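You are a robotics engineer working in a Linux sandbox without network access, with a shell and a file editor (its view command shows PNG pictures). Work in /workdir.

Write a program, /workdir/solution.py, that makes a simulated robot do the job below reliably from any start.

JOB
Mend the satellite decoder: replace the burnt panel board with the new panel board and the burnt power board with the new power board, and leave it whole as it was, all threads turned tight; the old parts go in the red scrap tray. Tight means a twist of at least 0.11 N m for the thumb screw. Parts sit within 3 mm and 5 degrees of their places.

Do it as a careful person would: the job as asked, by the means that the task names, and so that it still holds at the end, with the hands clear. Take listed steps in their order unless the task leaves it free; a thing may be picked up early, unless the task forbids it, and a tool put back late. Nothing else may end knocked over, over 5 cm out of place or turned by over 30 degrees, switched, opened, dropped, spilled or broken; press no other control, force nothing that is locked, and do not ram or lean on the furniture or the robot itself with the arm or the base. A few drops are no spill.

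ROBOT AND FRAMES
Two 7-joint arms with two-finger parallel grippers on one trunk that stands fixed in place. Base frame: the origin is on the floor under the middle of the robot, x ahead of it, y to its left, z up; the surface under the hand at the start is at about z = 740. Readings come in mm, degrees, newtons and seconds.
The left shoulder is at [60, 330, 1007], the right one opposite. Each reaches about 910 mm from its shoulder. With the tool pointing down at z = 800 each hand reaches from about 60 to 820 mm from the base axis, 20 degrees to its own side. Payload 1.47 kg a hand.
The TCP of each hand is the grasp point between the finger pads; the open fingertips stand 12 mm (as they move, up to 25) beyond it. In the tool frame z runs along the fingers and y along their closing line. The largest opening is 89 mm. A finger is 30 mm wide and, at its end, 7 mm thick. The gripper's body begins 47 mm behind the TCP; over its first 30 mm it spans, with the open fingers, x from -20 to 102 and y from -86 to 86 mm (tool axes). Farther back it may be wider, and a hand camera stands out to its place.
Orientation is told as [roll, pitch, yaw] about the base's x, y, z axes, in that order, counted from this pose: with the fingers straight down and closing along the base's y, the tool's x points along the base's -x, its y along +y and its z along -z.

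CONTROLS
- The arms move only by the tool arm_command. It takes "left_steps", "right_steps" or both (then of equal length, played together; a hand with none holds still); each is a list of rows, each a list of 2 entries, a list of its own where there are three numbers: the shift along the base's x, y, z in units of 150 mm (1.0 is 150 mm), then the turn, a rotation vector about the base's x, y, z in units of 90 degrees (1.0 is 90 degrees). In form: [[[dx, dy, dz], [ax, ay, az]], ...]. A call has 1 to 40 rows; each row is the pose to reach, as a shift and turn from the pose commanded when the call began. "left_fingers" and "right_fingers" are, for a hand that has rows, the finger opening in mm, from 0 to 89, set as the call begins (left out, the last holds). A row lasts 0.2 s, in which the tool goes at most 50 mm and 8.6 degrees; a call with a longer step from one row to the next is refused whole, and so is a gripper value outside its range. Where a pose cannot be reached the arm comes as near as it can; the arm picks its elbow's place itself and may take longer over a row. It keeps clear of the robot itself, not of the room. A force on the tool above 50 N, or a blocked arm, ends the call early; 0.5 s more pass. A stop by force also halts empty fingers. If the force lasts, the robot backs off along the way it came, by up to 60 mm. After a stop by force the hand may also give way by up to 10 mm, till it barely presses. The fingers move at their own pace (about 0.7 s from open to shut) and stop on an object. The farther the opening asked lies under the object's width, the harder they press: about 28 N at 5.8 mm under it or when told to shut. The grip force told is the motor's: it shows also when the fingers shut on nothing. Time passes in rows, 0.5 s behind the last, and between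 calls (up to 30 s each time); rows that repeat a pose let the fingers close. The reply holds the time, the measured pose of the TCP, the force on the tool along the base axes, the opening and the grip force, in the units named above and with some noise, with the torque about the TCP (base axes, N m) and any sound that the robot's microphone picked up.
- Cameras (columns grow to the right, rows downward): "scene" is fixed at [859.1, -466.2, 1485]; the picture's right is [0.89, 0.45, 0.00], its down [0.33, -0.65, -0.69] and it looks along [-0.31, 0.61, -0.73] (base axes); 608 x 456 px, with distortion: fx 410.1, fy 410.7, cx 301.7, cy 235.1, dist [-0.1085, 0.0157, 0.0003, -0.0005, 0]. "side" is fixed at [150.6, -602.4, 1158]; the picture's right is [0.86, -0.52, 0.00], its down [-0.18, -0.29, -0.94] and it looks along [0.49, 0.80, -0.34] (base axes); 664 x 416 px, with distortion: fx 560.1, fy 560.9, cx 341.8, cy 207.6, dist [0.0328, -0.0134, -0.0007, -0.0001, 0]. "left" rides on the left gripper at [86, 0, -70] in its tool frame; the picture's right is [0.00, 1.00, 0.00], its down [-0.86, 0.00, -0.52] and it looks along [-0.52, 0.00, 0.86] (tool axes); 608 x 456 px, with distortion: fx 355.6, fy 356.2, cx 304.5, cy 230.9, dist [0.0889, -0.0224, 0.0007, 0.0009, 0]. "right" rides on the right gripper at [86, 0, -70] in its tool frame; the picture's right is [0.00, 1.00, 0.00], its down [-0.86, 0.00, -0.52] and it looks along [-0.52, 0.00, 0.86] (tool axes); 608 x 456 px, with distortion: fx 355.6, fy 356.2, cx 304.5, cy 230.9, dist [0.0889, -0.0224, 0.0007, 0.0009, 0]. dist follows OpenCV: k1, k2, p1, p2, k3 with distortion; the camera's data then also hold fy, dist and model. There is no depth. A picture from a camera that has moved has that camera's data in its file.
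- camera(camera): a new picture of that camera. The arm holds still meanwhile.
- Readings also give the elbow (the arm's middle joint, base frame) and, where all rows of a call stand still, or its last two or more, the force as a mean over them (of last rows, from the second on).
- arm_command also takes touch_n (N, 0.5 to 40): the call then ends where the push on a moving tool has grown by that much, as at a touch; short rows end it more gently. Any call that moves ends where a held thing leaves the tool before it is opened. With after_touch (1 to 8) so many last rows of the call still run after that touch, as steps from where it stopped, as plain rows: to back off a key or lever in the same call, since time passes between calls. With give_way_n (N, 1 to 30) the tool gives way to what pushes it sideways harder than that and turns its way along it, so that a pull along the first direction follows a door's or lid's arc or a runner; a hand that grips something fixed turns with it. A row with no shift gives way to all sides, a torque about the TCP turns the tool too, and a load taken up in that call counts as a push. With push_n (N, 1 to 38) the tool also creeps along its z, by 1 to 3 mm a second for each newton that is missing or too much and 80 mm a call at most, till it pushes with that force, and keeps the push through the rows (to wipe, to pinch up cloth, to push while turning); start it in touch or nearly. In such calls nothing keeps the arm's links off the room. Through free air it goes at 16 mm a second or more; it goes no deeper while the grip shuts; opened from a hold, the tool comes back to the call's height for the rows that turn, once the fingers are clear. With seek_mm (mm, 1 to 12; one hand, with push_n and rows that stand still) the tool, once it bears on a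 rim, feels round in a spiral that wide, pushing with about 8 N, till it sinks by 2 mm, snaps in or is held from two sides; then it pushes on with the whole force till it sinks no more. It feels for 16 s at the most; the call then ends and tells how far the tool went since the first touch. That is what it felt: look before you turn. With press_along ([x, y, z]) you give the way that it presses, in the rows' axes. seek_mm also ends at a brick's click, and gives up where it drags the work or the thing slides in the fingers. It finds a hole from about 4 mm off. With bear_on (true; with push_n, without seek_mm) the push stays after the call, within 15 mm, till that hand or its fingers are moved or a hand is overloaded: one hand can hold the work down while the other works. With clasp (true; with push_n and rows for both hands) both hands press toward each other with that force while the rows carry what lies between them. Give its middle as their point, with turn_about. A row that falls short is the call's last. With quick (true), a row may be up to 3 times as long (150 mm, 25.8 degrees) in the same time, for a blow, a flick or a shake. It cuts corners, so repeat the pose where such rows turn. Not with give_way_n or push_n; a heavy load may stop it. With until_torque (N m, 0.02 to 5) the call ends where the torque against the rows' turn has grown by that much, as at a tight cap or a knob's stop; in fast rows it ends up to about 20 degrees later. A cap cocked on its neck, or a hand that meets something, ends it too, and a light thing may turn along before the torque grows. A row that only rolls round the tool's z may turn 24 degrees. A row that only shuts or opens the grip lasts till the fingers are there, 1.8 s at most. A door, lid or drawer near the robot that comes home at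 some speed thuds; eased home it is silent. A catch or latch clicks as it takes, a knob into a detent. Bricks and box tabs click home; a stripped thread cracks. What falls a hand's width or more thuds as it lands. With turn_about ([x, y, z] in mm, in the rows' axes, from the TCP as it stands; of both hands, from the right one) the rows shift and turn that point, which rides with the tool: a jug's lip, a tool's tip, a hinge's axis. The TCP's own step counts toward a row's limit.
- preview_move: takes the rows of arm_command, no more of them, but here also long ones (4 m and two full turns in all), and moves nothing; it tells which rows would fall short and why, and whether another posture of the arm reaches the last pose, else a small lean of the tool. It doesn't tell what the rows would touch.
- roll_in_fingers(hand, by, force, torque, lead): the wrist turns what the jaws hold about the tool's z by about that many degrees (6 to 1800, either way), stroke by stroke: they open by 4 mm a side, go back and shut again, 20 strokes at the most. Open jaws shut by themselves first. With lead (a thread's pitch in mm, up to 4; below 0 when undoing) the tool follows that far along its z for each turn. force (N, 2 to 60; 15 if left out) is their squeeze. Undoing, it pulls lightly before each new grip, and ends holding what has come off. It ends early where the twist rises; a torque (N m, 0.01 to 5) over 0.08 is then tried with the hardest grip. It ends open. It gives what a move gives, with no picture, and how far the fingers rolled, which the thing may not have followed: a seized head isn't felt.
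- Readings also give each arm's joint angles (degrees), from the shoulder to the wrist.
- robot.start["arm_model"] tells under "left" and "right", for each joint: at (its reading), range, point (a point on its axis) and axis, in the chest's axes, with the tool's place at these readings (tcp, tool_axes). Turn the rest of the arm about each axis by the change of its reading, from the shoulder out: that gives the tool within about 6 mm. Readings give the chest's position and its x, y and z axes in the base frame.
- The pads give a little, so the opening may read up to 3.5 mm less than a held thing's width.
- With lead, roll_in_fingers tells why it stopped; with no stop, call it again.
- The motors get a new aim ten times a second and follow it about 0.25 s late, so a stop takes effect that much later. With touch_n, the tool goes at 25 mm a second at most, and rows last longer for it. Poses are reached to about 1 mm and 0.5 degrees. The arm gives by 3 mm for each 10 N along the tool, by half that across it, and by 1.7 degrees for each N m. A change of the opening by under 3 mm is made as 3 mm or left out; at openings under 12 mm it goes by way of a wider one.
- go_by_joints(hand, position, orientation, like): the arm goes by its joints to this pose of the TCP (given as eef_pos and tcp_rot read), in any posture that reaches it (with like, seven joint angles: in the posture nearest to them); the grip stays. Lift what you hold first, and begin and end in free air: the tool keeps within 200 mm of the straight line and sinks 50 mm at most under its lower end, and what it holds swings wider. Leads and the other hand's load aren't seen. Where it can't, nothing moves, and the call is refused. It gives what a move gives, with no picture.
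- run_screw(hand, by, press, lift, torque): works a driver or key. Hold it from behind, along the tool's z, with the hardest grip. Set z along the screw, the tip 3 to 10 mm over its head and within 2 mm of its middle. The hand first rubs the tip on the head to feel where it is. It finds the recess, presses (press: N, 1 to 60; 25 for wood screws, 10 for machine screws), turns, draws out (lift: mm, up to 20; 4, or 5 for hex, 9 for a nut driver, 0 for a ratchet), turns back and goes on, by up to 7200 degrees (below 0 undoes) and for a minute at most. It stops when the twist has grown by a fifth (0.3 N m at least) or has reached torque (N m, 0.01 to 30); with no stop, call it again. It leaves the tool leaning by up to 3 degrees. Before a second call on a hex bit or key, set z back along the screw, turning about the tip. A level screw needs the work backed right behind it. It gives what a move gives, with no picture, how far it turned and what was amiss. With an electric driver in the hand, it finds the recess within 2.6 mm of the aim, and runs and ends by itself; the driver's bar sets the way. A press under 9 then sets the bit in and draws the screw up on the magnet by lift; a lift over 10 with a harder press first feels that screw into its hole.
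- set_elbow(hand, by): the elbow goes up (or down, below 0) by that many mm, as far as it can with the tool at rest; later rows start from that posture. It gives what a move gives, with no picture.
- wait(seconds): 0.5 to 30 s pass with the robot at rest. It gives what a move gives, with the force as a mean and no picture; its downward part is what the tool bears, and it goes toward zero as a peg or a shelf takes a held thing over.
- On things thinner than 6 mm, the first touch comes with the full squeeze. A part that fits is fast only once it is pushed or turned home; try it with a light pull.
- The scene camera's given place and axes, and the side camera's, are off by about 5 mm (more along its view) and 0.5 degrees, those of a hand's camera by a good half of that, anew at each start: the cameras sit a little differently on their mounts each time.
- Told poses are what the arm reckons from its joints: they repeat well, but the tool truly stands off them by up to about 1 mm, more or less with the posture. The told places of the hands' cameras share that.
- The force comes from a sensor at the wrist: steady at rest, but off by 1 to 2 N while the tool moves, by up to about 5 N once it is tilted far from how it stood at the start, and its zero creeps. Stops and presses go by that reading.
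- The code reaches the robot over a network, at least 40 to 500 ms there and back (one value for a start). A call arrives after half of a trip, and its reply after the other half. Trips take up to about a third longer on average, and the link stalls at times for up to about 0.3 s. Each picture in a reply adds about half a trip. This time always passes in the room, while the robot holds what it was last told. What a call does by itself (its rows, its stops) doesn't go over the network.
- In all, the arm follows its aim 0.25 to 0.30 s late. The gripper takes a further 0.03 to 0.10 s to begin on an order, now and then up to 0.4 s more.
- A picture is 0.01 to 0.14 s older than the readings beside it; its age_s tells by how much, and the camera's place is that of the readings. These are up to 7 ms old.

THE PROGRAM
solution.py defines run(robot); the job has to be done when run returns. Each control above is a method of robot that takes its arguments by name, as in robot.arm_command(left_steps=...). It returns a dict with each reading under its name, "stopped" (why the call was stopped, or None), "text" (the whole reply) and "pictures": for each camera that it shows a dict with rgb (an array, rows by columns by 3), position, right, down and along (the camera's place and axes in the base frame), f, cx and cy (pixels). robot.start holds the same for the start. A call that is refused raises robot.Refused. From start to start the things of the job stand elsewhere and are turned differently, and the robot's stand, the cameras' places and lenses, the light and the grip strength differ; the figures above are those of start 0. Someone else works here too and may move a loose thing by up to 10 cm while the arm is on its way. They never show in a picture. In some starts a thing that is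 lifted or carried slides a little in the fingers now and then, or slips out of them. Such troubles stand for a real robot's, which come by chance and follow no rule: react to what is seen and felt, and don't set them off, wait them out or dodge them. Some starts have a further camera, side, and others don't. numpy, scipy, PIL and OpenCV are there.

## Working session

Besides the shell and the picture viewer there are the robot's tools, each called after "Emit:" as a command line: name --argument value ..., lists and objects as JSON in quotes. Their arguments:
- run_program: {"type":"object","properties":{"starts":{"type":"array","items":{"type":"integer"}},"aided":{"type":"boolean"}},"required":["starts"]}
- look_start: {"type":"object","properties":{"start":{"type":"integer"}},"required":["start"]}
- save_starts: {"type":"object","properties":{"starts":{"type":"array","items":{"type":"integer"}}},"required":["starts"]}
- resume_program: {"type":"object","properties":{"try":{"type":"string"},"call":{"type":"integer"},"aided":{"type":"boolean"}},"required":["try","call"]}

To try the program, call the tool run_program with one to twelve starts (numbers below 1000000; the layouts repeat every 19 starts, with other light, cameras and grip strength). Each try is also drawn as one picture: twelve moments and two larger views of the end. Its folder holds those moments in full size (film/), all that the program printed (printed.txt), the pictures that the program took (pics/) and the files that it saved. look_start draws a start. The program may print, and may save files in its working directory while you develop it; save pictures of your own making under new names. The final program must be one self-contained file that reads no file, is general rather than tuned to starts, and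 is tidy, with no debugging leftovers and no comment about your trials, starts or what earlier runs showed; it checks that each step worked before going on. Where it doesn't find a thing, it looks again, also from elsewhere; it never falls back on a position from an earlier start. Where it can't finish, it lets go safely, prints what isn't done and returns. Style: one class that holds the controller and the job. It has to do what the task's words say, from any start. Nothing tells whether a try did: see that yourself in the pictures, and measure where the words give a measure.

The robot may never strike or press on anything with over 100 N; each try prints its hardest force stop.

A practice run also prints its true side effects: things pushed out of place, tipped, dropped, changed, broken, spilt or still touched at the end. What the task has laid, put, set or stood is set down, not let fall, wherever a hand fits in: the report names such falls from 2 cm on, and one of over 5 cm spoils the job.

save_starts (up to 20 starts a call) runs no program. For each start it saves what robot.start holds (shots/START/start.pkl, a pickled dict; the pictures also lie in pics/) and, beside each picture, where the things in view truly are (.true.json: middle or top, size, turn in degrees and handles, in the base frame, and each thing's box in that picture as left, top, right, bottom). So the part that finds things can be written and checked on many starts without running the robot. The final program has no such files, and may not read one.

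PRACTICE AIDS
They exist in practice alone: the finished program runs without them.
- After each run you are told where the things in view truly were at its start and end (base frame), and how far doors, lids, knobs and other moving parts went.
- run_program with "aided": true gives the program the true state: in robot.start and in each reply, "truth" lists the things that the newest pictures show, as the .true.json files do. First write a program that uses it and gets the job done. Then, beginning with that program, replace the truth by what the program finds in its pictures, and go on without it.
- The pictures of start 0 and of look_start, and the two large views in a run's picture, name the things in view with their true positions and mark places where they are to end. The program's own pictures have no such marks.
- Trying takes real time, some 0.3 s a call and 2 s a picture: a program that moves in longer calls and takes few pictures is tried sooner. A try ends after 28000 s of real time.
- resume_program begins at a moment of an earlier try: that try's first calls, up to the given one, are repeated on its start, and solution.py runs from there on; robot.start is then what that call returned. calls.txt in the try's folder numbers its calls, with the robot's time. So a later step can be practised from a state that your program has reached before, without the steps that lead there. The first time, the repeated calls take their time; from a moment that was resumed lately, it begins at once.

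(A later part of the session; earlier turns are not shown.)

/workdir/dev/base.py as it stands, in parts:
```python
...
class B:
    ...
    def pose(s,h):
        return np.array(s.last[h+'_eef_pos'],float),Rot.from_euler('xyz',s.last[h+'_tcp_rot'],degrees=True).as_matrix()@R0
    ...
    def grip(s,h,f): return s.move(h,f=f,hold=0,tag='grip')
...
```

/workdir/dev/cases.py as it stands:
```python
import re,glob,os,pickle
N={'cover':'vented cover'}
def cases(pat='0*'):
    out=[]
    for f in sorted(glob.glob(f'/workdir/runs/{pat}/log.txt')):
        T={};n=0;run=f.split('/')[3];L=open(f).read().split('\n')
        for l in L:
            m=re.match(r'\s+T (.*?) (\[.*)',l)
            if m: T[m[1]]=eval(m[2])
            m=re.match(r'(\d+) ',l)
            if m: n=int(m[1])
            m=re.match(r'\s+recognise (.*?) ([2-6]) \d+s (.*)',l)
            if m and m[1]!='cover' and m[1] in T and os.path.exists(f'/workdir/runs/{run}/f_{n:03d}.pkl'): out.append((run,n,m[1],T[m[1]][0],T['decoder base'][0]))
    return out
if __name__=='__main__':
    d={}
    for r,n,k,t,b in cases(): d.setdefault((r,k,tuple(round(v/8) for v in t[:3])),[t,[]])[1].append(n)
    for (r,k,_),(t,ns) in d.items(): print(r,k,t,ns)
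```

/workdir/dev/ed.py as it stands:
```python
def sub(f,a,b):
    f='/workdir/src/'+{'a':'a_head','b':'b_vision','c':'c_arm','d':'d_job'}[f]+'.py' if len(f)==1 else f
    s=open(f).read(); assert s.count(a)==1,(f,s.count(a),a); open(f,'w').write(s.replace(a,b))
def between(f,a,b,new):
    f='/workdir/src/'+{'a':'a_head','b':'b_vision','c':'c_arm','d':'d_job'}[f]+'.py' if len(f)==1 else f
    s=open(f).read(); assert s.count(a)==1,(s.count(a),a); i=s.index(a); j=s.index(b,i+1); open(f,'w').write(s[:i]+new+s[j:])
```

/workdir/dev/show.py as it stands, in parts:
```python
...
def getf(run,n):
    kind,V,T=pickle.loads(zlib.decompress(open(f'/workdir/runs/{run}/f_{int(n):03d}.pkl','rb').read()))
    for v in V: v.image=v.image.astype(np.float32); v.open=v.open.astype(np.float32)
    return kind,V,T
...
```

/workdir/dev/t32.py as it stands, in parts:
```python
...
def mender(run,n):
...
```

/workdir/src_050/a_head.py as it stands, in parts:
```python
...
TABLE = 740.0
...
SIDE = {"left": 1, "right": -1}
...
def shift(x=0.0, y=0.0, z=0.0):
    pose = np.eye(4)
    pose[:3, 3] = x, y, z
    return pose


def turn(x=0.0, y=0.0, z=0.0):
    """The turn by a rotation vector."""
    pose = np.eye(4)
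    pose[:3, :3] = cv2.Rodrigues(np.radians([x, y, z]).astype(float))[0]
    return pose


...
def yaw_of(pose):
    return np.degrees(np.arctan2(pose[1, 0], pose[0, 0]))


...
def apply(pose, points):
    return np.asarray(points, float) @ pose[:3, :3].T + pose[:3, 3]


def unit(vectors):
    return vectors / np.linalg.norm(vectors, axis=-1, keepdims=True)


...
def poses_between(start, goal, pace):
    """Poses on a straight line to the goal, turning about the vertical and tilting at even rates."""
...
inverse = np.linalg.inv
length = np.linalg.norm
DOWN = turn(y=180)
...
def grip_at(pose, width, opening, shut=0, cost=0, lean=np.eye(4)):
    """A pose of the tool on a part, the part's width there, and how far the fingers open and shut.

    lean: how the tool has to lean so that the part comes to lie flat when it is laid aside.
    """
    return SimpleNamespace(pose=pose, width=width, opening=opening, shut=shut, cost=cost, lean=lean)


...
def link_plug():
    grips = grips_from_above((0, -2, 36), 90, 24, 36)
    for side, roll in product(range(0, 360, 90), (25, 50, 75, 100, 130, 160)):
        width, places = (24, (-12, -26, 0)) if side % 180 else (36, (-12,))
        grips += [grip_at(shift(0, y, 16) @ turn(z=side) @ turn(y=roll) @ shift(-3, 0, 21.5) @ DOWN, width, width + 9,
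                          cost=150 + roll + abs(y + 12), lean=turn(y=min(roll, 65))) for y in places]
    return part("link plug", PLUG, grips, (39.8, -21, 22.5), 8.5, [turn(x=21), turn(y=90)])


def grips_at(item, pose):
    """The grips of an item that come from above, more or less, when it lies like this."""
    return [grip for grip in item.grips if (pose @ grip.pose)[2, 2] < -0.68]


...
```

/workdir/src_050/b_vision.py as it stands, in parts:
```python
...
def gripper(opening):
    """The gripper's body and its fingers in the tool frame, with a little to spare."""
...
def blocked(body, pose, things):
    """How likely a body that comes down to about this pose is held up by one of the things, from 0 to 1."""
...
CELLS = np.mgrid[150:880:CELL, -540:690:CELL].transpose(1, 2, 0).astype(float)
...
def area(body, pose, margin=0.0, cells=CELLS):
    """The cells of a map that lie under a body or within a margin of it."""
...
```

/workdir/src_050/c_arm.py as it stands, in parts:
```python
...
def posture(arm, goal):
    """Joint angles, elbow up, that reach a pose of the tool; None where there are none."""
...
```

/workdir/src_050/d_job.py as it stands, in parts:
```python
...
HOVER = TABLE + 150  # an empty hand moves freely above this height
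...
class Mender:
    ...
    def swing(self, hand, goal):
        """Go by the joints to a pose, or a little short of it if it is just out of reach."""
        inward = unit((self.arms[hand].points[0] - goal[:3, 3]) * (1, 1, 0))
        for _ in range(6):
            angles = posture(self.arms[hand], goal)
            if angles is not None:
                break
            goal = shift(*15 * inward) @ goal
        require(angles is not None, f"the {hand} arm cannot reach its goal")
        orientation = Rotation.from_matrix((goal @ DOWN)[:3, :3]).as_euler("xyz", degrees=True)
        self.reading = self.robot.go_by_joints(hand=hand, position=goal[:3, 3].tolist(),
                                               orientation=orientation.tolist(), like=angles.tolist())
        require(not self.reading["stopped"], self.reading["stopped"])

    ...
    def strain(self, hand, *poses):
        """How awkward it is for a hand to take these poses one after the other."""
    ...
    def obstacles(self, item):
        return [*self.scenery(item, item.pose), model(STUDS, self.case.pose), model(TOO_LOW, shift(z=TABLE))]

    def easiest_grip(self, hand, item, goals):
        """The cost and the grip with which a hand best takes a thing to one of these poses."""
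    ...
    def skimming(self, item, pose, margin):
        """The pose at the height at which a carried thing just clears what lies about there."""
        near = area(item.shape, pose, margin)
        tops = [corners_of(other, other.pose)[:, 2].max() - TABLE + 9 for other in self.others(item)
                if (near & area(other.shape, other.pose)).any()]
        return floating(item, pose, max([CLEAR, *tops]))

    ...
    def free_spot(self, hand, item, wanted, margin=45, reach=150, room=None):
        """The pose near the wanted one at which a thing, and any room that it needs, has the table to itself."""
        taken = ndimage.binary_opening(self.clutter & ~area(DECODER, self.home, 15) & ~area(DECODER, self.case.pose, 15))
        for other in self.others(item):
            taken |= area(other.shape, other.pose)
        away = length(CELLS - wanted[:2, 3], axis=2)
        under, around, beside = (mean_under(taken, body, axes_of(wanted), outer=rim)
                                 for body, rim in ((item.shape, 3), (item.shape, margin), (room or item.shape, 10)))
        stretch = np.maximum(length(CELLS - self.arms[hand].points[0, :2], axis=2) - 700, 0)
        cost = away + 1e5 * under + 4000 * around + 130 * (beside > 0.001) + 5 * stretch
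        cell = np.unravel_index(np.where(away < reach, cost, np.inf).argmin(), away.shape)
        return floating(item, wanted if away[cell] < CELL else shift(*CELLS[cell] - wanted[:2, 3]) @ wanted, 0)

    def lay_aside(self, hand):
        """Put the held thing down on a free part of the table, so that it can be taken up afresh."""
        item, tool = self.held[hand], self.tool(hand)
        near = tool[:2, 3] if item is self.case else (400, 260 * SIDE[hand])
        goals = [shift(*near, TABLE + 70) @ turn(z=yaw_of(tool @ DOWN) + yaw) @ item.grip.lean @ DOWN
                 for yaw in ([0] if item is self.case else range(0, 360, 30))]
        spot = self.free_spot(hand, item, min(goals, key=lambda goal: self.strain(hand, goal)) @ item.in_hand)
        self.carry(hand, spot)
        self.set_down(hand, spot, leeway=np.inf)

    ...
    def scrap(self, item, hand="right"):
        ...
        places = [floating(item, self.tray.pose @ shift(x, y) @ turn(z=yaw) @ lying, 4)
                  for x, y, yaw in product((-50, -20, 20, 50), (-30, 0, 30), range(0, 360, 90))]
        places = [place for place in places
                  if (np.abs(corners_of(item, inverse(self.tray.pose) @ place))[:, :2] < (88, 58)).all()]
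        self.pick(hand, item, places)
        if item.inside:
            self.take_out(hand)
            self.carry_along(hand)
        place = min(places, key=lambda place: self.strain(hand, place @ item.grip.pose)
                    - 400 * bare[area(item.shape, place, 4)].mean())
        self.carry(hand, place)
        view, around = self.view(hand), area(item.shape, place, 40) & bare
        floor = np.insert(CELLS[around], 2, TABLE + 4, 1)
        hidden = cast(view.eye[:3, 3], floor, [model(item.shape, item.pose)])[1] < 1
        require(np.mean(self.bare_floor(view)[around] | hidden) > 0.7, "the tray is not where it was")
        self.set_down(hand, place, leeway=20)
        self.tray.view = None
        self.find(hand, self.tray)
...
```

```bash
cd /workdir && cat dev/t32.py && cat build.py && ls dev
```

```text
import sys; sys.path.insert(0,'/workdir')
from t9 import getf,time,desc
from cases import cases
from solution import *
import pickle,zlib,glob
def mender(run,n):
    f=max((int(x.split('_')[-1][:-4]),x) for x in glob.glob(f'/workdir/runs/{run}/state_*.pkl') if int(x.split('_')[-1][:-4])<=n)[1]
    st=pickle.loads(zlib.decompress(open(f,'rb').read()))
    m=Mender(SimpleNamespace(start=pickle.load(open('/workdir/shots/0/start.pkl','rb'))))
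    for k in ('reading','arms','home','clutter','mounts','gains'): setattr(m,k,st[k])
    for a,b in zip(m.parts,st['parts']):
        for k in ('pose','view','inside','in_hand'): setattr(a,k,getattr(b,k))
    p=m.cover.pose; m.set_inside(m.cover,m.cover.inside); m.cover.pose=p
    return m
if __name__=='__main__':
  seen=set()
  for r,n,k,t,b in cases():
    if len(sys.argv)>1 and not any(a in f'{r}:{n}' for a in sys.argv[1:]): continue
    key=(r,k,tuple(round(v/10) for v in t[:3]))
    if key in seen: continue
    _,V,T=getf(r,n); m=mender(r,n); it=next(p for p in m.parts if p.name==k)
    if length(middle_of(it,T[0].pose)-t[:3])>9: continue
    seen.add(key)
    it.pose,it.view=T[0].pose,V[-1]; t0=time.time()
    c,g=m.easiest_grip('left' if 'new' in k else 'right',it,[it.pose]); rel=inverse(m.case.pose)@it.pose
    if g is None: print(r,n,k[:9],'NONE'); continue
    S=m.obstacles(it); B=np.array([blocked(gripper(q.opening),it.pose@q.pose,S) for q in grips_at(it,it.pose)])
    print(r,n,k[:9],rel[:3,3].round(),f't{t[4]} cost {c:.0f} blk {blocked(gripper(g.opening),it.pose@g.pose,S):.2f} free {(B<.3).sum()}/{len(B)} w{g.width} o{g.opening}',g.pose[:3,3].round(),f'{time.time()-t0:.1f}s')
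"""build.py final | dev [troubles=N] [last=K] [resume=RUN:CALL]"""
import sys,glob,base64,pickle,zlib
src=''.join(open(f).read() for f in sorted(glob.glob('/workdir/src/*.py')))
if sys.argv[1]=='dev':
    o=dict(a.split('=') for a in sys.argv[2:]); st=None; first=0
    if 'resume' in o:
        r,first=o['resume'].split(':'); s=pickle.loads(zlib.decompress(open(f'/workdir/runs/{r}/state_{first}.pkl','rb').read()))
        for p in s['parts']: p.view=None
        s['reading']={k:v for k,v in s['reading'].items() if k not in('pictures','truth')}
        st=base64.b64encode(zlib.compress(pickle.dumps(s))).decode()
    src+=f"\nTROUBLES, LAST, FIRST = {o.get('troubles',99)}, {o.get('last')}, {first}\nSTATE = {st!r}\nSEED = {o.get('seed',0)}\nDROPS = { {k.split(':')[0]:int(k.split(':')[1]) for k in o.get('drop','').split(',') if k} }\n"+open('/workdir/dev/wrap.py').read()
    if 'extra' in o: src+=open(o['extra']).read()
import dis,builtins
code=compile(src,'solution.py','exec'); G={}; import os; cwd=os.getcwd(); os.chdir('/tmp'); exec(code,G); os.chdir(cwd)
def walk(c):
    for i in dis.get_instructions(c):
        if i.opname=='LOAD_GLOBAL' and i.argval not in G and not hasattr(builtins,i.argval) and i.argval not in('SPY','RNG'): raise SystemExit(f'UNDEFINED {i.argval} in {c.co_name}')
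    for k in c.co_consts:
        if hasattr(k,'co_code'): walk(k)
walk(code); import re
for n in set(re.findall(r'self\.(\w+)\(',src)):
    if not hasattr(G['Mender'],n): raise SystemExit('UNDEFINED self.'+n)
pass; open('/workdir/solution.py','w').write(src)
ba.py
base.py
cases.py
e1.py
e10.py
e11.py
e12.py
e13.py
e14.py
e2.py
e3.py
e4.py
e5.py
e6.py
e7.py
e8.py
e9.py
ed.py
lg
m.py
maps.pkl
plug.py
q3.py
rel.py
rel2.py
rep.py
show.py
slips
t.py
t1.py
t10.py
t11.py
t2.py
t20.py
t21.py
t22.py
t23.py
t24.py
t25.py
t26.py
t27.py
t28.py
t29.py
t3.py
t30
t30.py
t31.py
t32.py
t33.py
t34.py
t4.py
t40.py
t41.py
t5.py
t6.py
t7.py
t8.py
t9.py
t9b.py
u.py
vt.py
wrap.py
x1.py
x2.py
x3.py
x4.py
x5.py
x6.py
zoom.py
```

```bash
cd /workdir && python build.py final && cat > dev/t50.py <<'E'
from t32 import *
import glob
def last_fit(run,n):
    return max(int(x.split('_')[-1][:-4]) for x in glob.glob(f'/workdir/runs/{run}/f_*.pkl') if int(x.split('_')[-1][:-4])<=n)
run,n=sys.argv[1],int(sys.argv[2])
_,V,T=getf(run,n); m=mender(run,n); it=m.plug
it.pose,it.view,it.inside=T[0].pose,V[-1],False
print('rel',(inverse(m.case.pose)@it.pose)[:3,3].round(), it.pose[:3,3].round())
goal=m.case.pose@it.seat
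S=m.obstacles(it)
for g in grips_at(it,it.pose):
    t=it.pose@g.pose; h=t@shift(z=min((HOVER-t[2,3])/t[2,2],-100))
    print(g.width,g.cost,'z',round(t[2,2],2),t[:3,3].round(),'tip',round(apply(t,gripper(g.opening).corners.reshape(-1,3))[:,2].min()-TABLE,1),'blk',round(blocked(gripper(g.opening),t,S),2),'strain',round(m.strain('right',t)) if m.strain('right',t)<1e9 else 'inf',round(m.strain('right',h)) if m.strain('right',h)<1e9 else 'inf')
c,g=m.easiest_grip('right',it,[goal]); print(c,g.cost,g.width)
E
cd dev && ls ../runs/050_start100/f_2[34]* && python t50.py 050_start100 237; grep -n "def gripper" -A22 ../src/b_vision.py; grep -n "def blocked" -A14 ../src/b_vision.py
```

```text
../runs/050_start100/f_237.pkl
../runs/050_start100/f_239.pkl
../runs/050_start100/f_248.pkl
rel [ 273. -100.   -2.] [ 347. -293.  738.]
24 0 z -0.95 [ 333. -294.  772.] tip 2.7 blk 0.0 strain 59 inf
24 0 z -0.95 [ 333. -294.  772.] tip 2.7 blk 0.0 strain 23 inf
36 175 z -0.86 [ 324. -301.  769.] tip -7.2 blk 1.0 strain inf 22
24 175 z -0.99 [ 330. -294.  771.] tip 4.6 blk 0.0 strain 32 22
24 189 z -0.99 [ 317. -295.  767.] tip 0.1 blk 0.18 strain 34 24
24 187 z -0.99 [ 341. -293.  775.] tip 8.5 blk 0.0 strain 30 21
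24 200 z -0.86 [ 339. -293.  770.] tip -0.7 blk 0.34 strain inf inf
24 214 z -0.86 [ 326. -294.  765.] tip -5.2 blk 1.0 strain inf inf
24 212 z -0.86 [ 350. -292.  773.] tip 3.2 blk 0.0 strain inf inf
36 175 z -0.85 [ 323. -288.  769.] tip -7.6 blk 1.0 strain inf 20
24 175 z -0.72 [ 318. -295.  767.] tip -2.7 blk 0.75 strain inf inf
24 189 z -0.72 [ 305. -296.  763.] tip -7.3 blk 1.0 strain inf inf
24 187 z -0.72 [ 329. -294.  771.] tip 1.1 blk 0.0 strain inf inf
23.0620567148044 0 24
28:def gripper(opening):
29-    """The gripper's body and its fingers in the tool frame, with a little to spare."""
30-    tip, inner = 24.3 - 12.3 * (opening / 89) ** 3, opening / 2 - 1
31-    boxes = [("any", -24, 104, -inner - 46, inner + 46, -130, -45)]
32-    for side in (1, -1):
33-        boxes += [("any", -17, 17, side * inner, side * (inner + 8), tip - 42, tip + 1),
34-                  ("any", -17, 17, side * inner, side * (inner + 14), tip - 42, tip - 7),
35-                  ("any", -19, 19, side * inner, side * (inner + 22), tip - 60, tip - 38),
36-                  ("any", -19, 19, side * inner, side * (inner + 36), tip - 75, tip - 48)]
37-    return shape(*boxes)
38-
39-
40-def white_balance(rgb):
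41-    """Gains that take a camera's colour cast away, from a picture that shows mostly the table."""
42-    pixels = cv2.blur(rgb, (5, 5))[::6, ::6].reshape(-1, 3) + 1.0
43-    red, green, blue = pixels.T
44-    pixels = pixels[(red > 1.15 * blue) & (red > 0.95 * green) & (red < 1.6 * green) & (pixels.max(1) < 250)]
45-    pixels = pixels[pixels[:, 1] >= np.median(pixels[:, 1])]
46-    gains = PAINTS["table"][0] / np.median(pixels / pixels[:, 1:2], 0)
47-    return gains / gains[1]
48-
49-
50-def view_of(picture, gains, mount, opening):
101:def blocked(body, pose, things):
102-    """How likely a body that comes down to about this pose is held up by one of the things, from 0 to 1."""
103-    shares = np.array(list(product(np.linspace(0, 1, 12), np.linspace(0, 1, 4), (0, 1))))[:, None]
104-    points = apply(pose, body.low + shares * (body.high - body.low)).reshape(-1, 3)
105-    misses = np.array(list(product((-1.2, 0, 1.2), (-1.2, 0, 1.2), [0])))
106-    points = (points[points[:, 2] < TABLE + 62] + misses[:, None]).reshape(-1, 3)
107-    depths = 100 - 100 * cast(points + (0, 0, 100), points, things)[1].reshape(len(misses), -1)
108-    return np.clip((depths.max(1, initial=0) - 1) / 5, 0, 1).mean()
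109-
110-
111-def outline(view, thing, things):
112-    """Points of a thing's edges at which the view shows one paint next to another."""
113-    eye = view.eye[:3, 3]
114-    points = apply(thing.pose, thing.shape.points)
115-    ways = thing.shape.ways @ thing.pose[:3, :3].T
```

```bash
cd /workdir && W=150 dev/lg 050_start93 300 348 'fit confirm|rise' | cut -c1-170 | tail -48
```

```text
DROP 307 burnt power board 5 22
!!!!! 307 RuntimeError('the right hand has no proper hold of the burnt power board')
===== draw the hands clear 307
308 t709 clear_hands>set_fingers l 472.1 392.0 1106.7 | 0 18 45 F -0.3 0.4 0.1 Tz 0.05 w 88.9 0 q 0 -148 
309 t711 let_go>set_fingers r 541.4 -214.8 876.8 | 29 1 1 F 0.4 0.6 0.3 Tz -0.04 w 36.1 0 q -7 156 
311 t719 travel>swing r 471.9 -391.9 1107.2 | 0 18 -45 F 0.1 0.9 0.2 Tz 0.02 w 36.1 0 q -4 -148 
===== put the burnt power board in the tray 311
312 t721 travel>swing r 719.2 -291.0 994.5 | 0 0 -30 F 0.5 0.4 0.0 Tz -0.01 w 36.1 0 q 3 -146 
313 t722 look>set_fingers r 719.3 -291.5 994.3 | 0 0 -30 F 0.2 0.8 0.3 Tz 0.0 w 88.9 0 q 3 -146 
 recognise scrap tray 1 1s 0.94 0.00 [ 751.8 -310.1 740. ] yaw 90.3 tilt [0. 0.]
315 t726 travel>swing r 538.8 -195.9 913.3 | 0 0 -15 F 0.2 0.9 0.3 Tz -0.01 w 88.9 0 q 1 -149 
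317 t731 travel>swing r 541.5 -197.7 912.9 | 0 0 135 F 0.0 0.9 0.3 Tz -0.01 w 88.9 0 q -5 60 
319 t734 travel>swing r 542.0 -195.5 913.3 | 0 0 -135 F 0.1 0.7 0.4 Tz -0.01 w 88.9 0 q 2 -29 
 recognise burnt power board 3 6s 1.24 0.34 [ 543.2 -202.3 740. ] yaw -93.4 tilt [ 0. -0.]
321 t745 travel>swing r 543.1 -201.7 889.4 | 0 0 -4 F 0.1 0.9 0.3 Tz -0.02 w 88.9 0 q 1 -162 
323 t747 pick>move r 542.1 -201.3 824.8 | -1 -1 -4 F 0.0 0.8 0.4 Tz 0.0 w 36.1 0 q 1 -160 
324 t750 pick>feel r 542.4 -201.8 779.3 | -1 -1 -3 F 0.3 0.9 0.5 Tz 0.0 w 36.1 0 q 1 -159 
325 t752 take_hold>set_fingers r 542.4 -201.9 779.4 | -1 -1 -4 F 0.4 0.8 0.5 Tz -0.01 w 23.9 24 q 1 -159 
!!!!! 325 RuntimeError('the right arm cannot bring the burnt power board to its goal')
===== draw the hands clear 325
326 t753 clear_hands>set_fingers l 472.1 392.1 1106.9 | 0 18 45 F -0.1 0.1 0.2 Tz 0.03 w 88.9 0 q 0 -148 
327 t754 carry>move r 542.5 -201.9 806.2 | -1 -1 -4 F 0.2 0.7 -0.2 Tz 0.0 w 23.9 24 q 2 -160 
 T burnt power board [(543, -202, 779, -94, 0)]
328 t759 lay_aside>carry r 400.6 -260.3 804.3 | 0 0 -34 F 0.3 0.8 0.0 Tz -0.01 w 23.9 24 q -1 -134 
 T burnt power board [(401, -260, 777, -124, 1)]
 T control board [(490, -695, 756, -90, 0)]
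329 t762 set_down>lower r 399.7 -260.3 779.7 | 0 0 -34 F 0.2 0.7 0.1 Tz 0.0 w 23.9 24 q -1 -135 TOUCH
 T burnt power board [(400, -260, 753, -124, 1)]
330 t763 let_go>set_fingers r 399.8 -260.3 779.7 | 0 0 -34 F 0.2 0.7 0.4 Tz 0.0 w 36.1 0 q -1 -135 
 T burnt power board [(400, -260, 752, -124, 0)]
332 t766 travel>swing r 471.9 -392.3 1107.9 | 0 18 -45 F 0.1 0.9 1.2 Tz 0.0 w 36.1 0 q -5 -149 
===== put the burnt power board in the tray 332
333 t769 travel>swing r 719.9 -291.2 994.1 | 0 0 -30 F -0.3 0.7 0.1 Tz 0.0 w 36.1 0 q 2 -146 
334 t770 look>set_fingers r 719.8 -291.3 994.5 | 0 0 -30 F 0.2 0.9 0.4 Tz -0.01 w 88.9 0 q 2 -146 
 recognise scrap tray 1 1s 0.95 0.00 [ 752. -310.1 740. ] yaw 90.3 tilt [0. 0.]
336 t774 travel>swing r 398.0 -259.5 903.4 | 0 0 -15 F 0.3 0.7 0.4 Tz 0.0 w 88.9 0 q 0 -153 
338 t780 travel>swing r 400.8 -261.4 903.2 | 0 0 135 F 0.1 0.9 0.4 Tz 0.0 w 88.9 0 q 2 55 
340 t782 travel>swing r 401.1 -259.2 903.3 | 0 0 -135 F 0.2 0.8 0.3 Tz -0.01 w 88.9 0 q 0 -33 
 recognise burnt power board 3 4s 1.24 0.37 [ 400.3 -260.4 740. ] yaw -123.5 tilt [-0. -0.]
342 t790 travel>swing r 400.2 -260.1 890.3 | 0 0 -34 F 0.3 0.8 0.3 Tz 0.0 w 88.9 0 q -2 -134 
344 t792 pick>move r 399.2 -259.5 824.1 | 0 -1 -34 F 0.2 0.8 0.3 Tz 0.0 w 36.1 0 q -2 -133 
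345 t796 pick>feel r 400.8 -260.0 779.6 | 0 -1 -34 F 0.0 0.8 0.4 Tz -0.01 w 36.1 0 q -2 -133 
346 t797 take_hold>set_fingers r 400.9 -259.9 779.9 | 0 -1 -34 F 0.0 0.9 0.8 Tz -0.01 w 23.9 24 q -2 -133 
!!!!! 346 RuntimeError('the right arm cannot bring the burnt power board to its goal')
===== draw the hands clear 346
347 t798 clear_hands>set_fingers l 472.1 392.1 1106.9 | 0 18 45 F -0.3 0.3 0.2 Tz 0.04 w 88.9 0 q 0 -148 
348 t799 carry>move r 400.3 -260.3 805.7 | 0 -1 -34 F 0.1 0.8 -0.3 Tz 0.0 w 23.9 24 q -2 -133 
 T burnt power board [(400, -260, 778, -124, 0)]
```

```bash
cd /workdir && W=150 dev/lg 050_start98 196 300 'swing|look>|fit confirm|scrap tray|rise|clear_hands|=====|recognise decoder' | cut -c1-170 | head -50; ls runs/050_start98/f_20*; cd dev; python t50.py 050_start98 $(ls ../runs/050_start98/f_20* | sed 's/.*f_//;s/.pkl//' | sort -n | sed -n 1p)
```

```text
 recognise link plug 3 1s 1.00 0.00 [ 428.2 -248.2 760.5] yaw -104.9 tilt [-178.2 -0. ]
207 t458 pick>move r 432.7 -276.0 807.2 | -1 -19 75 F 0.1 -0.4 0.0 Tz 0.0 w 45.2 0 q 2 73 
208 t462 pick>feel r 438.0 -261.8 767.5 | -1 -19 75 F -0.3 -0.1 0.6 Tz -0.01 w 45.2 0 q 4 66 TOUCH
!!!!! 208 RuntimeError('something is in the way of the fingers at the link plug')
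 recognise link plug 3 1s 1.00 0.00 [ 428.6 -248.2 761.1] yaw -104.6 tilt [-178.5 -0. ]
225 t498 pick>move r 432.4 -275.2 805.8 | -1 -19 76 F 0.0 -0.3 0.2 Tz 0.0 w 45.2 0 q 4 73 
226 t501 pick>feel r 437.7 -262.3 767.7 | -1 -20 75 F -0.5 -0.1 0.8 Tz -0.01 w 45.2 0 q 6 66 TOUCH
!!!!! 226 RuntimeError('something is in the way of the fingers at the link plug')
 recognise link plug 3 1s 1.00 0.00 [ 428.2 -248.1 760.4] yaw -104.3 tilt [-177.3 -0.1]
243 t536 pick>move r 462.9 -256.3 806.2 | 1 -18 165 F -0.3 0.0 -0.3 Tz 0.01 w 32.8 0 q 0 17 
244 t539 pick>feel r 450.9 -254.4 768.6 | 1 -18 165 F -0.4 0.0 0.3 Tz 0.01 w 32.8 0 q 0 18 TOUCH
!!!!! 244 RuntimeError('something is in the way of the fingers at the link plug')
 recognise link plug 3 1s 1.00 0.00 [ 428.7 -248.2 760.8] yaw -104.6 tilt [-179.2 -0. ]
261 t575 pick>move r 415.5 -244.0 806.1 | -1 -21 -14 F -0.1 0.0 0.1 Tz -0.01 w 33.1 0 q 4 -105 
262 t578 pick>feel r 429.7 -248.4 768.7 | -1 -21 -14 F 0.1 -0.3 1.2 Tz -0.03 w 33.1 0 q 3 -83 TOUCH
!!!!! 262 RuntimeError('something is in the way of the fingers at the link plug')
 recognise link plug 3 1s 1.00 0.00 [ 428.4 -248. 760.7] yaw -104.4 tilt [-177.9 -0.1]
279 t609 pick>move r 447.0 -226.3 806.3 | 1 -21 -105 F -0.1 0.1 0.0 Tz 0.0 w 45.2 0 q -3 -38 
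280 t612 pick>feel r 444.2 -240.3 767.6 | 0 -21 -105 F -0.5 0.0 0.5 Tz 0.02 w 45.2 0 q -4 -36 TOUCH
!!!!! 280 RuntimeError('something is in the way of the fingers at the link plug')
 recognise link plug 3 1s 0.99 0.00 [ 428.3 -248. 760.3] yaw -104.4 tilt [-177.6 -0.1]
297 t646 pick>move r 476.9 -259.2 807.2 | 1 -18 165 F -0.5 0.3 -0.2 Tz 0.01 w 32.8 0 q -2 16 
298 t649 pick>feel r 464.5 -257.1 768.3 | 1 -18 165 F -0.8 -0.4 0.7 Tz -0.01 w 32.8 0 q -1 16 TOUCH
!!!!! 298 RuntimeError('something is in the way of the fingers at the link plug')
runs/050_start98/f_204.pkl
runs/050_start98/f_206.pkl
rel [161.  34.  20.] [ 428. -248.  761.]
36 310 z -0.94 [ 437. -261.  764.] tip -4.7 blk 1.0 strain 29 4
24 310 z -0.93 [ 430. -249.  764.] tip -5.8 blk 1.0 strain 31 9
24 324 z -0.93 [ 443. -252.  764.] tip -5.3 blk 1.0 strain 30 7
24 322 z -0.93 [ 418. -246.  763.] tip -6.1 blk 1.0 strain 31 11
36 310 z -0.94 [ 442. -241.  764.] tip -5.2 blk 1.0 strain 28 0
24 310 z -0.95 [ 449. -254.  764.] tip -4.6 blk 1.0 strain 24 1
24 324 z -0.95 [ 463. -257.  765.] tip -4.2 blk 1.0 strain 24 1
24 322 z -0.95 [ 438. -251.  764.] tip -5.0 blk 1.0 strain 25 1
1198.6997262988189 310 24
```

```bash
cd /workdir && cat > /tmp/e.py <<'E'
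from ed import *
sub('d','''        """Go by the joints to a pose, or a little short of it if it is just out of reach."""
        inward = unit((self.arms[hand].points[0] - goal[:3, 3]) * (1, 1, 0))
        for _ in range(6):
            angles = posture(self.arms[hand], goal)
            if angles is not None:
                break
            goal = shift(*15 * inward) @ goal
''','''        """Go by the joints to a pose, or a little way from it toward an easy one if it is just out of reach."""
        easy = shift(500, 300 * SIDE[hand], goal[2, 3]) @ turn(z=yaw_of(goal @ DOWN)) @ DOWN
        for goal in [goal, *poses_between(goal, easy, 15)[:6]]:
            angles = posture(self.arms[hand], goal)
            if angles is not None:
                break
''')
sub('d','''key=lambda place: self.strain(hand, place @ item.grip.pose)
                    - 400 * bare[area(item.shape, place, 4)].mean())''','''key=lambda place: -400 * bare[area(item.shape, place, 4)].mean()
                    + self.strain(hand, shift(z=5) @ self.skimming(item, place, 30) @ inverse(item.in_hand)))''')
sub('a','''        grips += [grip_at(shift(0, y, 16) @ turn(z=side) @ turn(y=roll) @ shift(-3, 0, 21.5) @ DOWN, width, width + 9,
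                          cost=150 + roll + abs(y + 12), lean=turn(y=min(roll, 65))) for y in places]
''','''        tool = turn(z=side) @ turn(y=roll) @ shift(-3, 0, max(21.5, 15 + roll / 15)) @ DOWN
        grips += [grip_at(shift(0, y, 16) @ tool, width, width + 9, 0, 150 + roll + abs(y + 12), turn(y=min(roll, 65)))
                  for y in places]
''')
E
PYTHONPATH=$PYTHONPATH:/workdir/dev python /tmp/e.py && python build.py final && cd dev && python t50.py 050_start98 204 && cat > /tmp/t.py <<'E'
from t32 import *
_,V,T=getf('050_start100',237); m=mender('050_start100',237); it=m.plug
it.pose=T[0].pose
for g in it.grips[:2]:
    t=it.pose@g.pose; goal=t@shift(z=min((HOVER-t[2,3])/t[2,2],-100))
    easy = shift(500, -300, goal[2, 3]) @ turn(z=yaw_of(goal @ DOWN)) @ DOWN
    print([None if (a:=posture(m.arms['right'],p)) is None else a.round().tolist() for p in [goal,*poses_between(goal,easy,15)[:6]]][:4])
    print(posture(m.arms['right'],t@shift(z=-45)),posture(m.arms['right'],t))
print(m.arms['right'].ends)
E
PYTHONPATH=$PYTHONPATH:/workdir/dev python /tmp/t.py; cat wrap.py
```

```text
rel [161.  34.  20.] [ 428. -248.  761.]
36 310 z -0.94 [ 437. -262.  768.] tip -0.8 blk 0.36 strain 25 4
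24 310 z -0.93 [ 428. -248.  768.] tip -1.9 blk 0.67 strain 27 9
24 324 z -0.93 [ 442. -252.  768.] tip -1.4 blk 0.49 strain 26 7
24 322 z -0.93 [ 417. -245.  767.] tip -2.3 blk 0.88 strain 27 11
36 310 z -0.94 [ 443. -240.  768.] tip -1.3 blk 0.45 strain 24 0
24 310 z -0.95 [ 451. -254.  768.] tip -0.7 blk 0.33 strain 20 1
24 324 z -0.95 [ 464. -258.  769.] tip -0.2 blk 0.24 strain 20 1
24 322 z -0.95 [ 439. -251.  768.] tip -1.1 blk 0.41 strain 21 1
610.5010120990647 324 24
[None, [28.0, -66.0, -25.0, 178.0, -34.0, 52.0, -152.0], [-10.0, -58.0, 25.0, 175.0, 27.0, 46.0, 166.0], [-12.0, -51.0, 25.0, 172.0, 26.0, 44.0, 165.0]]
None [ 28.73  -9.08   0.   177.72  57.16 -10.16 146.51]
[None, [28.0, -66.0, -25.0, 178.0, -34.0, 52.0, 28.0], [9.0, -55.0, 0.0, 176.0, -3.0, 43.0, 6.0], [8.0, -48.0, 0.0, 173.0, -3.0, 40.0, 5.0]]
None [ 28.79  -9.06   0.   177.7   57.24 -10.16 -33.52]
[[-175.  175.]
 [-116.  118.]
 [-175.  175.]
 [  -3.  181.]
 [-175.  175.]
 [ -95.  178.]
 [-175.  175.]]


# ======================= development wrapper =======================
import pickle, time, sys, base64, zlib, traceback
np.set_printoptions(precision=1, suppress=True, linewidth=200)
LOG = open("log.txt", "w")
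def log(*a): print(*a, file=LOG, flush=True)
def desc(P): return f"{P[:3,3]} yaw {yaw_of(P):.1f} tilt {turn_of(turn(z=-yaw_of(P))@P)[:2]}"
def stack():
    f = sys._getframe(2); n = []
    while f and f.f_code.co_name != 'attempt':
        if f.f_code.co_name not in ('command', 'follow'): n.append(f.f_code.co_name)
        f = f.f_back
    return '>'.join(n[::-1][-3:])
class Spy:
    def __init__(s, r): s.r = r; s.start = r.start; s.Refused = r.Refused; s.n = FIRST; s.truth = {}
    mender = None; busy = False
    def drop(s, a):
        h = 'left' if 'left_steps' in a else 'right'; rows = a[h + '_steps']; item = s.mender.held.get(h); f = sys._getframe(); names = []
        while f: names.append(f.f_code.co_name); f = f.f_back
        if s.busy or item is None or len(rows) < 7 or 'clear_hands' in names or not {'carry', 'slide_cover'} & set(names): return False
        key = next((k for k in DROPS if k.replace('_', ' ') in item.name and DROPS[k] > 0), None)
        if key is None or RNG.random() > (0.15 if 'hand_over' in names else 0.45 if key == "cover" else 0.7 if key == "link_plug" else 0.45): return False
        DROPS[key] -= 1; k = int(RNG.integers(1, len(rows))); s.busy = True
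        if 'seat' in names and key != 'cover': k = max(k, int(RNG.integers(1, len(rows))))
        s.arm_command(**{h + '_steps': rows[:k]}); z = [[[0, 0, 0], [0, 0, 0]]]
        s.arm_command(**{h + '_steps': z * 3, h + '_fingers': item.grip.width + 10})
        s.arm_command(**{h + '_steps': [[[0, 0, 0.2], [0, 0, 0]]] * 2})
        s.dropped = s.arm_command(**{h + '_steps': z, h + '_fingers': item.grip.shut}); s.busy = False
        log('DROP', s.n, item.name, k, len(rows)); return True
    def __getattr__(s, name):
        def call(**a):
            if name == 'arm_command' and s.drop(a): return s.dropped
            try: o = getattr(s.r, name)(**a)
            except s.Refused as e: s.n += 1; log(s.n, stack(), 'REFUSED', e); raise
            s.n += 1
            if name == 'camera': log(s.n, 'pic', a['camera'])
            else:
                h = a.get('hand') or ('left' if 'left_steps' in a else 'right')
                extra = [l for l in o['text'].split('\n') if not l.startswith(('left_', 'right_', 'chest', 'clock', 'left joints', 'right joints', 'stopped', 'stops so'))]
                st = (o['stopped'] or '').replace('the force on the tool changed by as much as was asked', 'TOUCH')
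                log(s.n, f"t{o['clock']:.0f}", stack(), h[0], *o[h+'_eef_pos'], '|', *np.round(o[h+'_tcp_rot']).astype(int), 'F', *o[h+'_wrist_force'], 'Tz', o[h+'_wrist_torque'][2], 'w', o[h+'_grip_width'], round(o[h+'_grasp_force']), 'q', round(o[h+'_joint angles'][2]), round(o[h+'_joint angles'][6]), 'TOUCH' if 'TOUCH' in st else st[:200], *extra)
            t = o.get('truth') or []
            seen = {}
            for x in (t['things'] if isinstance(t, dict) else t):
                if x.get('centre'): seen.setdefault(x['name'], []).append((*x['centre'], x.get('yaw'), x.get('tilt')))
            for k, v in seen.items():
                if not set(v) <= s.truth.get(k, set()): log('      T', k, v); s.truth[k] = set(v)
            return o
        return call
def keep(kind, views, things):
    vs = [SimpleNamespace(**{**vars(v), 'image': np.clip(v.image, 0, 255).astype(np.uint8), 'open': v.open > .5}) for v in views]
    open(f'f_{SPY.n:03d}.pkl', 'wb').write(zlib.compress(pickle.dumps((kind, vs, things)), 1))
_fit, _recognise = fit, recognise
def fit(views, things, *a):
    before = [t.pose.copy() for t in things]; eyes = [v.eye.copy() for v in views]
    m = _fit(views, things, *a); who = sys._getframe(1).f_code.co_name
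    if 'recognise' not in who:
        for t, b in zip(things, before):
            t.before = b
            if t.slack is not FIXED: d = inverse(b) @ t.pose; log('   fit', who, f'{t.score:.2f}', desc(t.pose), 'moved', d[:3, 3], turn_of(d))
        for v, e in zip(views, eyes): v.before = e
        if who == 'calibrate': log('   mount', m[:3, 3], turn_of(m) * 10)
        if who == 'measure': log('   rel', desc(inverse(things[1].pose) @ things[0].pose))
        keep(who, views, things)
    return m
_fallen, _plug = recognise_fallen, recognise_plug
def recognise_plug(*a): return recognise(*a, f=_plug)
def recognise_fallen(*a): return recognise(*a, f=_fallen)
def recognise(views, item, poses, *a, f=_recognise):
    t0 = time.process_time(); t = f(views, item, poses, *a); view = views[0]; t.starts = poses; t.scenery = a[0]
    log('   recognise', item.name, len(views), f'{time.process_time()-t0:.0f}s', t and (f'{t.score:.2f} {speckle(view, item, t.pose):.2f} ' + desc(t.pose)))
    keep(item.name, views, [t] if t else []); return t
class Stop(Exception): pass
class Dev(Mender):
    first = troubles = 0
    def steps(s): return super().steps()[s.first:LAST]
    def attempt(s, name, *a):
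        names = [x[0] for x in Mender.steps(s)]
        if name in names[:-1]:
            st = {k: v for k, v in vars(s).items() if k != 'robot'}; st['first'] = names.index(name); st['troubles'] = 0
            open(f'state_{SPY.n}.pkl', 'wb').write(zlib.compress(pickle.dumps(st), 1))
        log('=====', name, SPY.n)
        def action(*b):
            try: a[0](*b)
            except Exception as e: log('!!!!!', SPY.n, repr(e)); raise
        try: action(*a[1:]); ok = True
        except (RuntimeError, ValueError, s.robot.Refused): ok = False
        s.troubles += not ok
        if s.troubles > TROUBLES: raise Stop
        return ok
def run(robot):
    global SPY
    SPY = Spy(robot)
    if STATE:
        m = Dev.__new__(Dev); vars(m).update(pickle.loads(zlib.decompress(base64.b64decode(STATE)))); m.robot = SPY
        fresh = Mender.__new__(Mender); arm_of_ = globals()['arm_of']; globals()['arm_of'] = lambda *a: None; Mender.__init__(fresh, SPY)
        for k, v in vars(fresh).items(): vars(m).setdefault(k, v)
        for old, new in zip(m.parts, fresh.parts):
            for k, v in vars(new).items():
                if k not in vars(old) or k not in ("pose", "view", "inside", "grip", "in_hand") and not (k == 'shape' and old is m.case): setattr(old, k, v)
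    else: m = Dev(SPY)
    SPY.mender = m; globals()['RNG'] = np.random.default_rng(int(abs(sum(robot.start['right_joint angles']) * 10 + sum(robot.start['left_eef_pos']) * 70)) + SEED)
    try: m.mend()
    except Stop: print('stopped')
    except Exception: log(traceback.format_exc()); print(traceback.format_exc()[-120:])
    print('clock', m.reading['clock'], 'calls', SPY.n)
```

```bash
cd /workdir && cat > /tmp/e.py <<'E'
from ed import *
sub('d','''        stretch = np.maximum(length(CELLS - self.arms[hand].points[0, :2], axis=2) - 700, 0)
        cost = away + 1e5 * under + 4000 * around + 130 * (beside > 0.001) + 5 * stretch
''','''        awkward = np.maximum(np.abs(length(CELLS - self.arms[hand].points[0, :2], axis=2) - 535) - 165, 0)
        cost = away + 1e5 * under + 4000 * around + 130 * (beside > 0.001) + 5 * awkward
''')
sub('d','(400, 260 * SIDE[hand])','(440, 260 * SIDE[hand])')
E
PYTHONPATH=$PYTHONPATH:/workdir/dev python /tmp/e.py && python build.py dev
```

```text
(no output)
```

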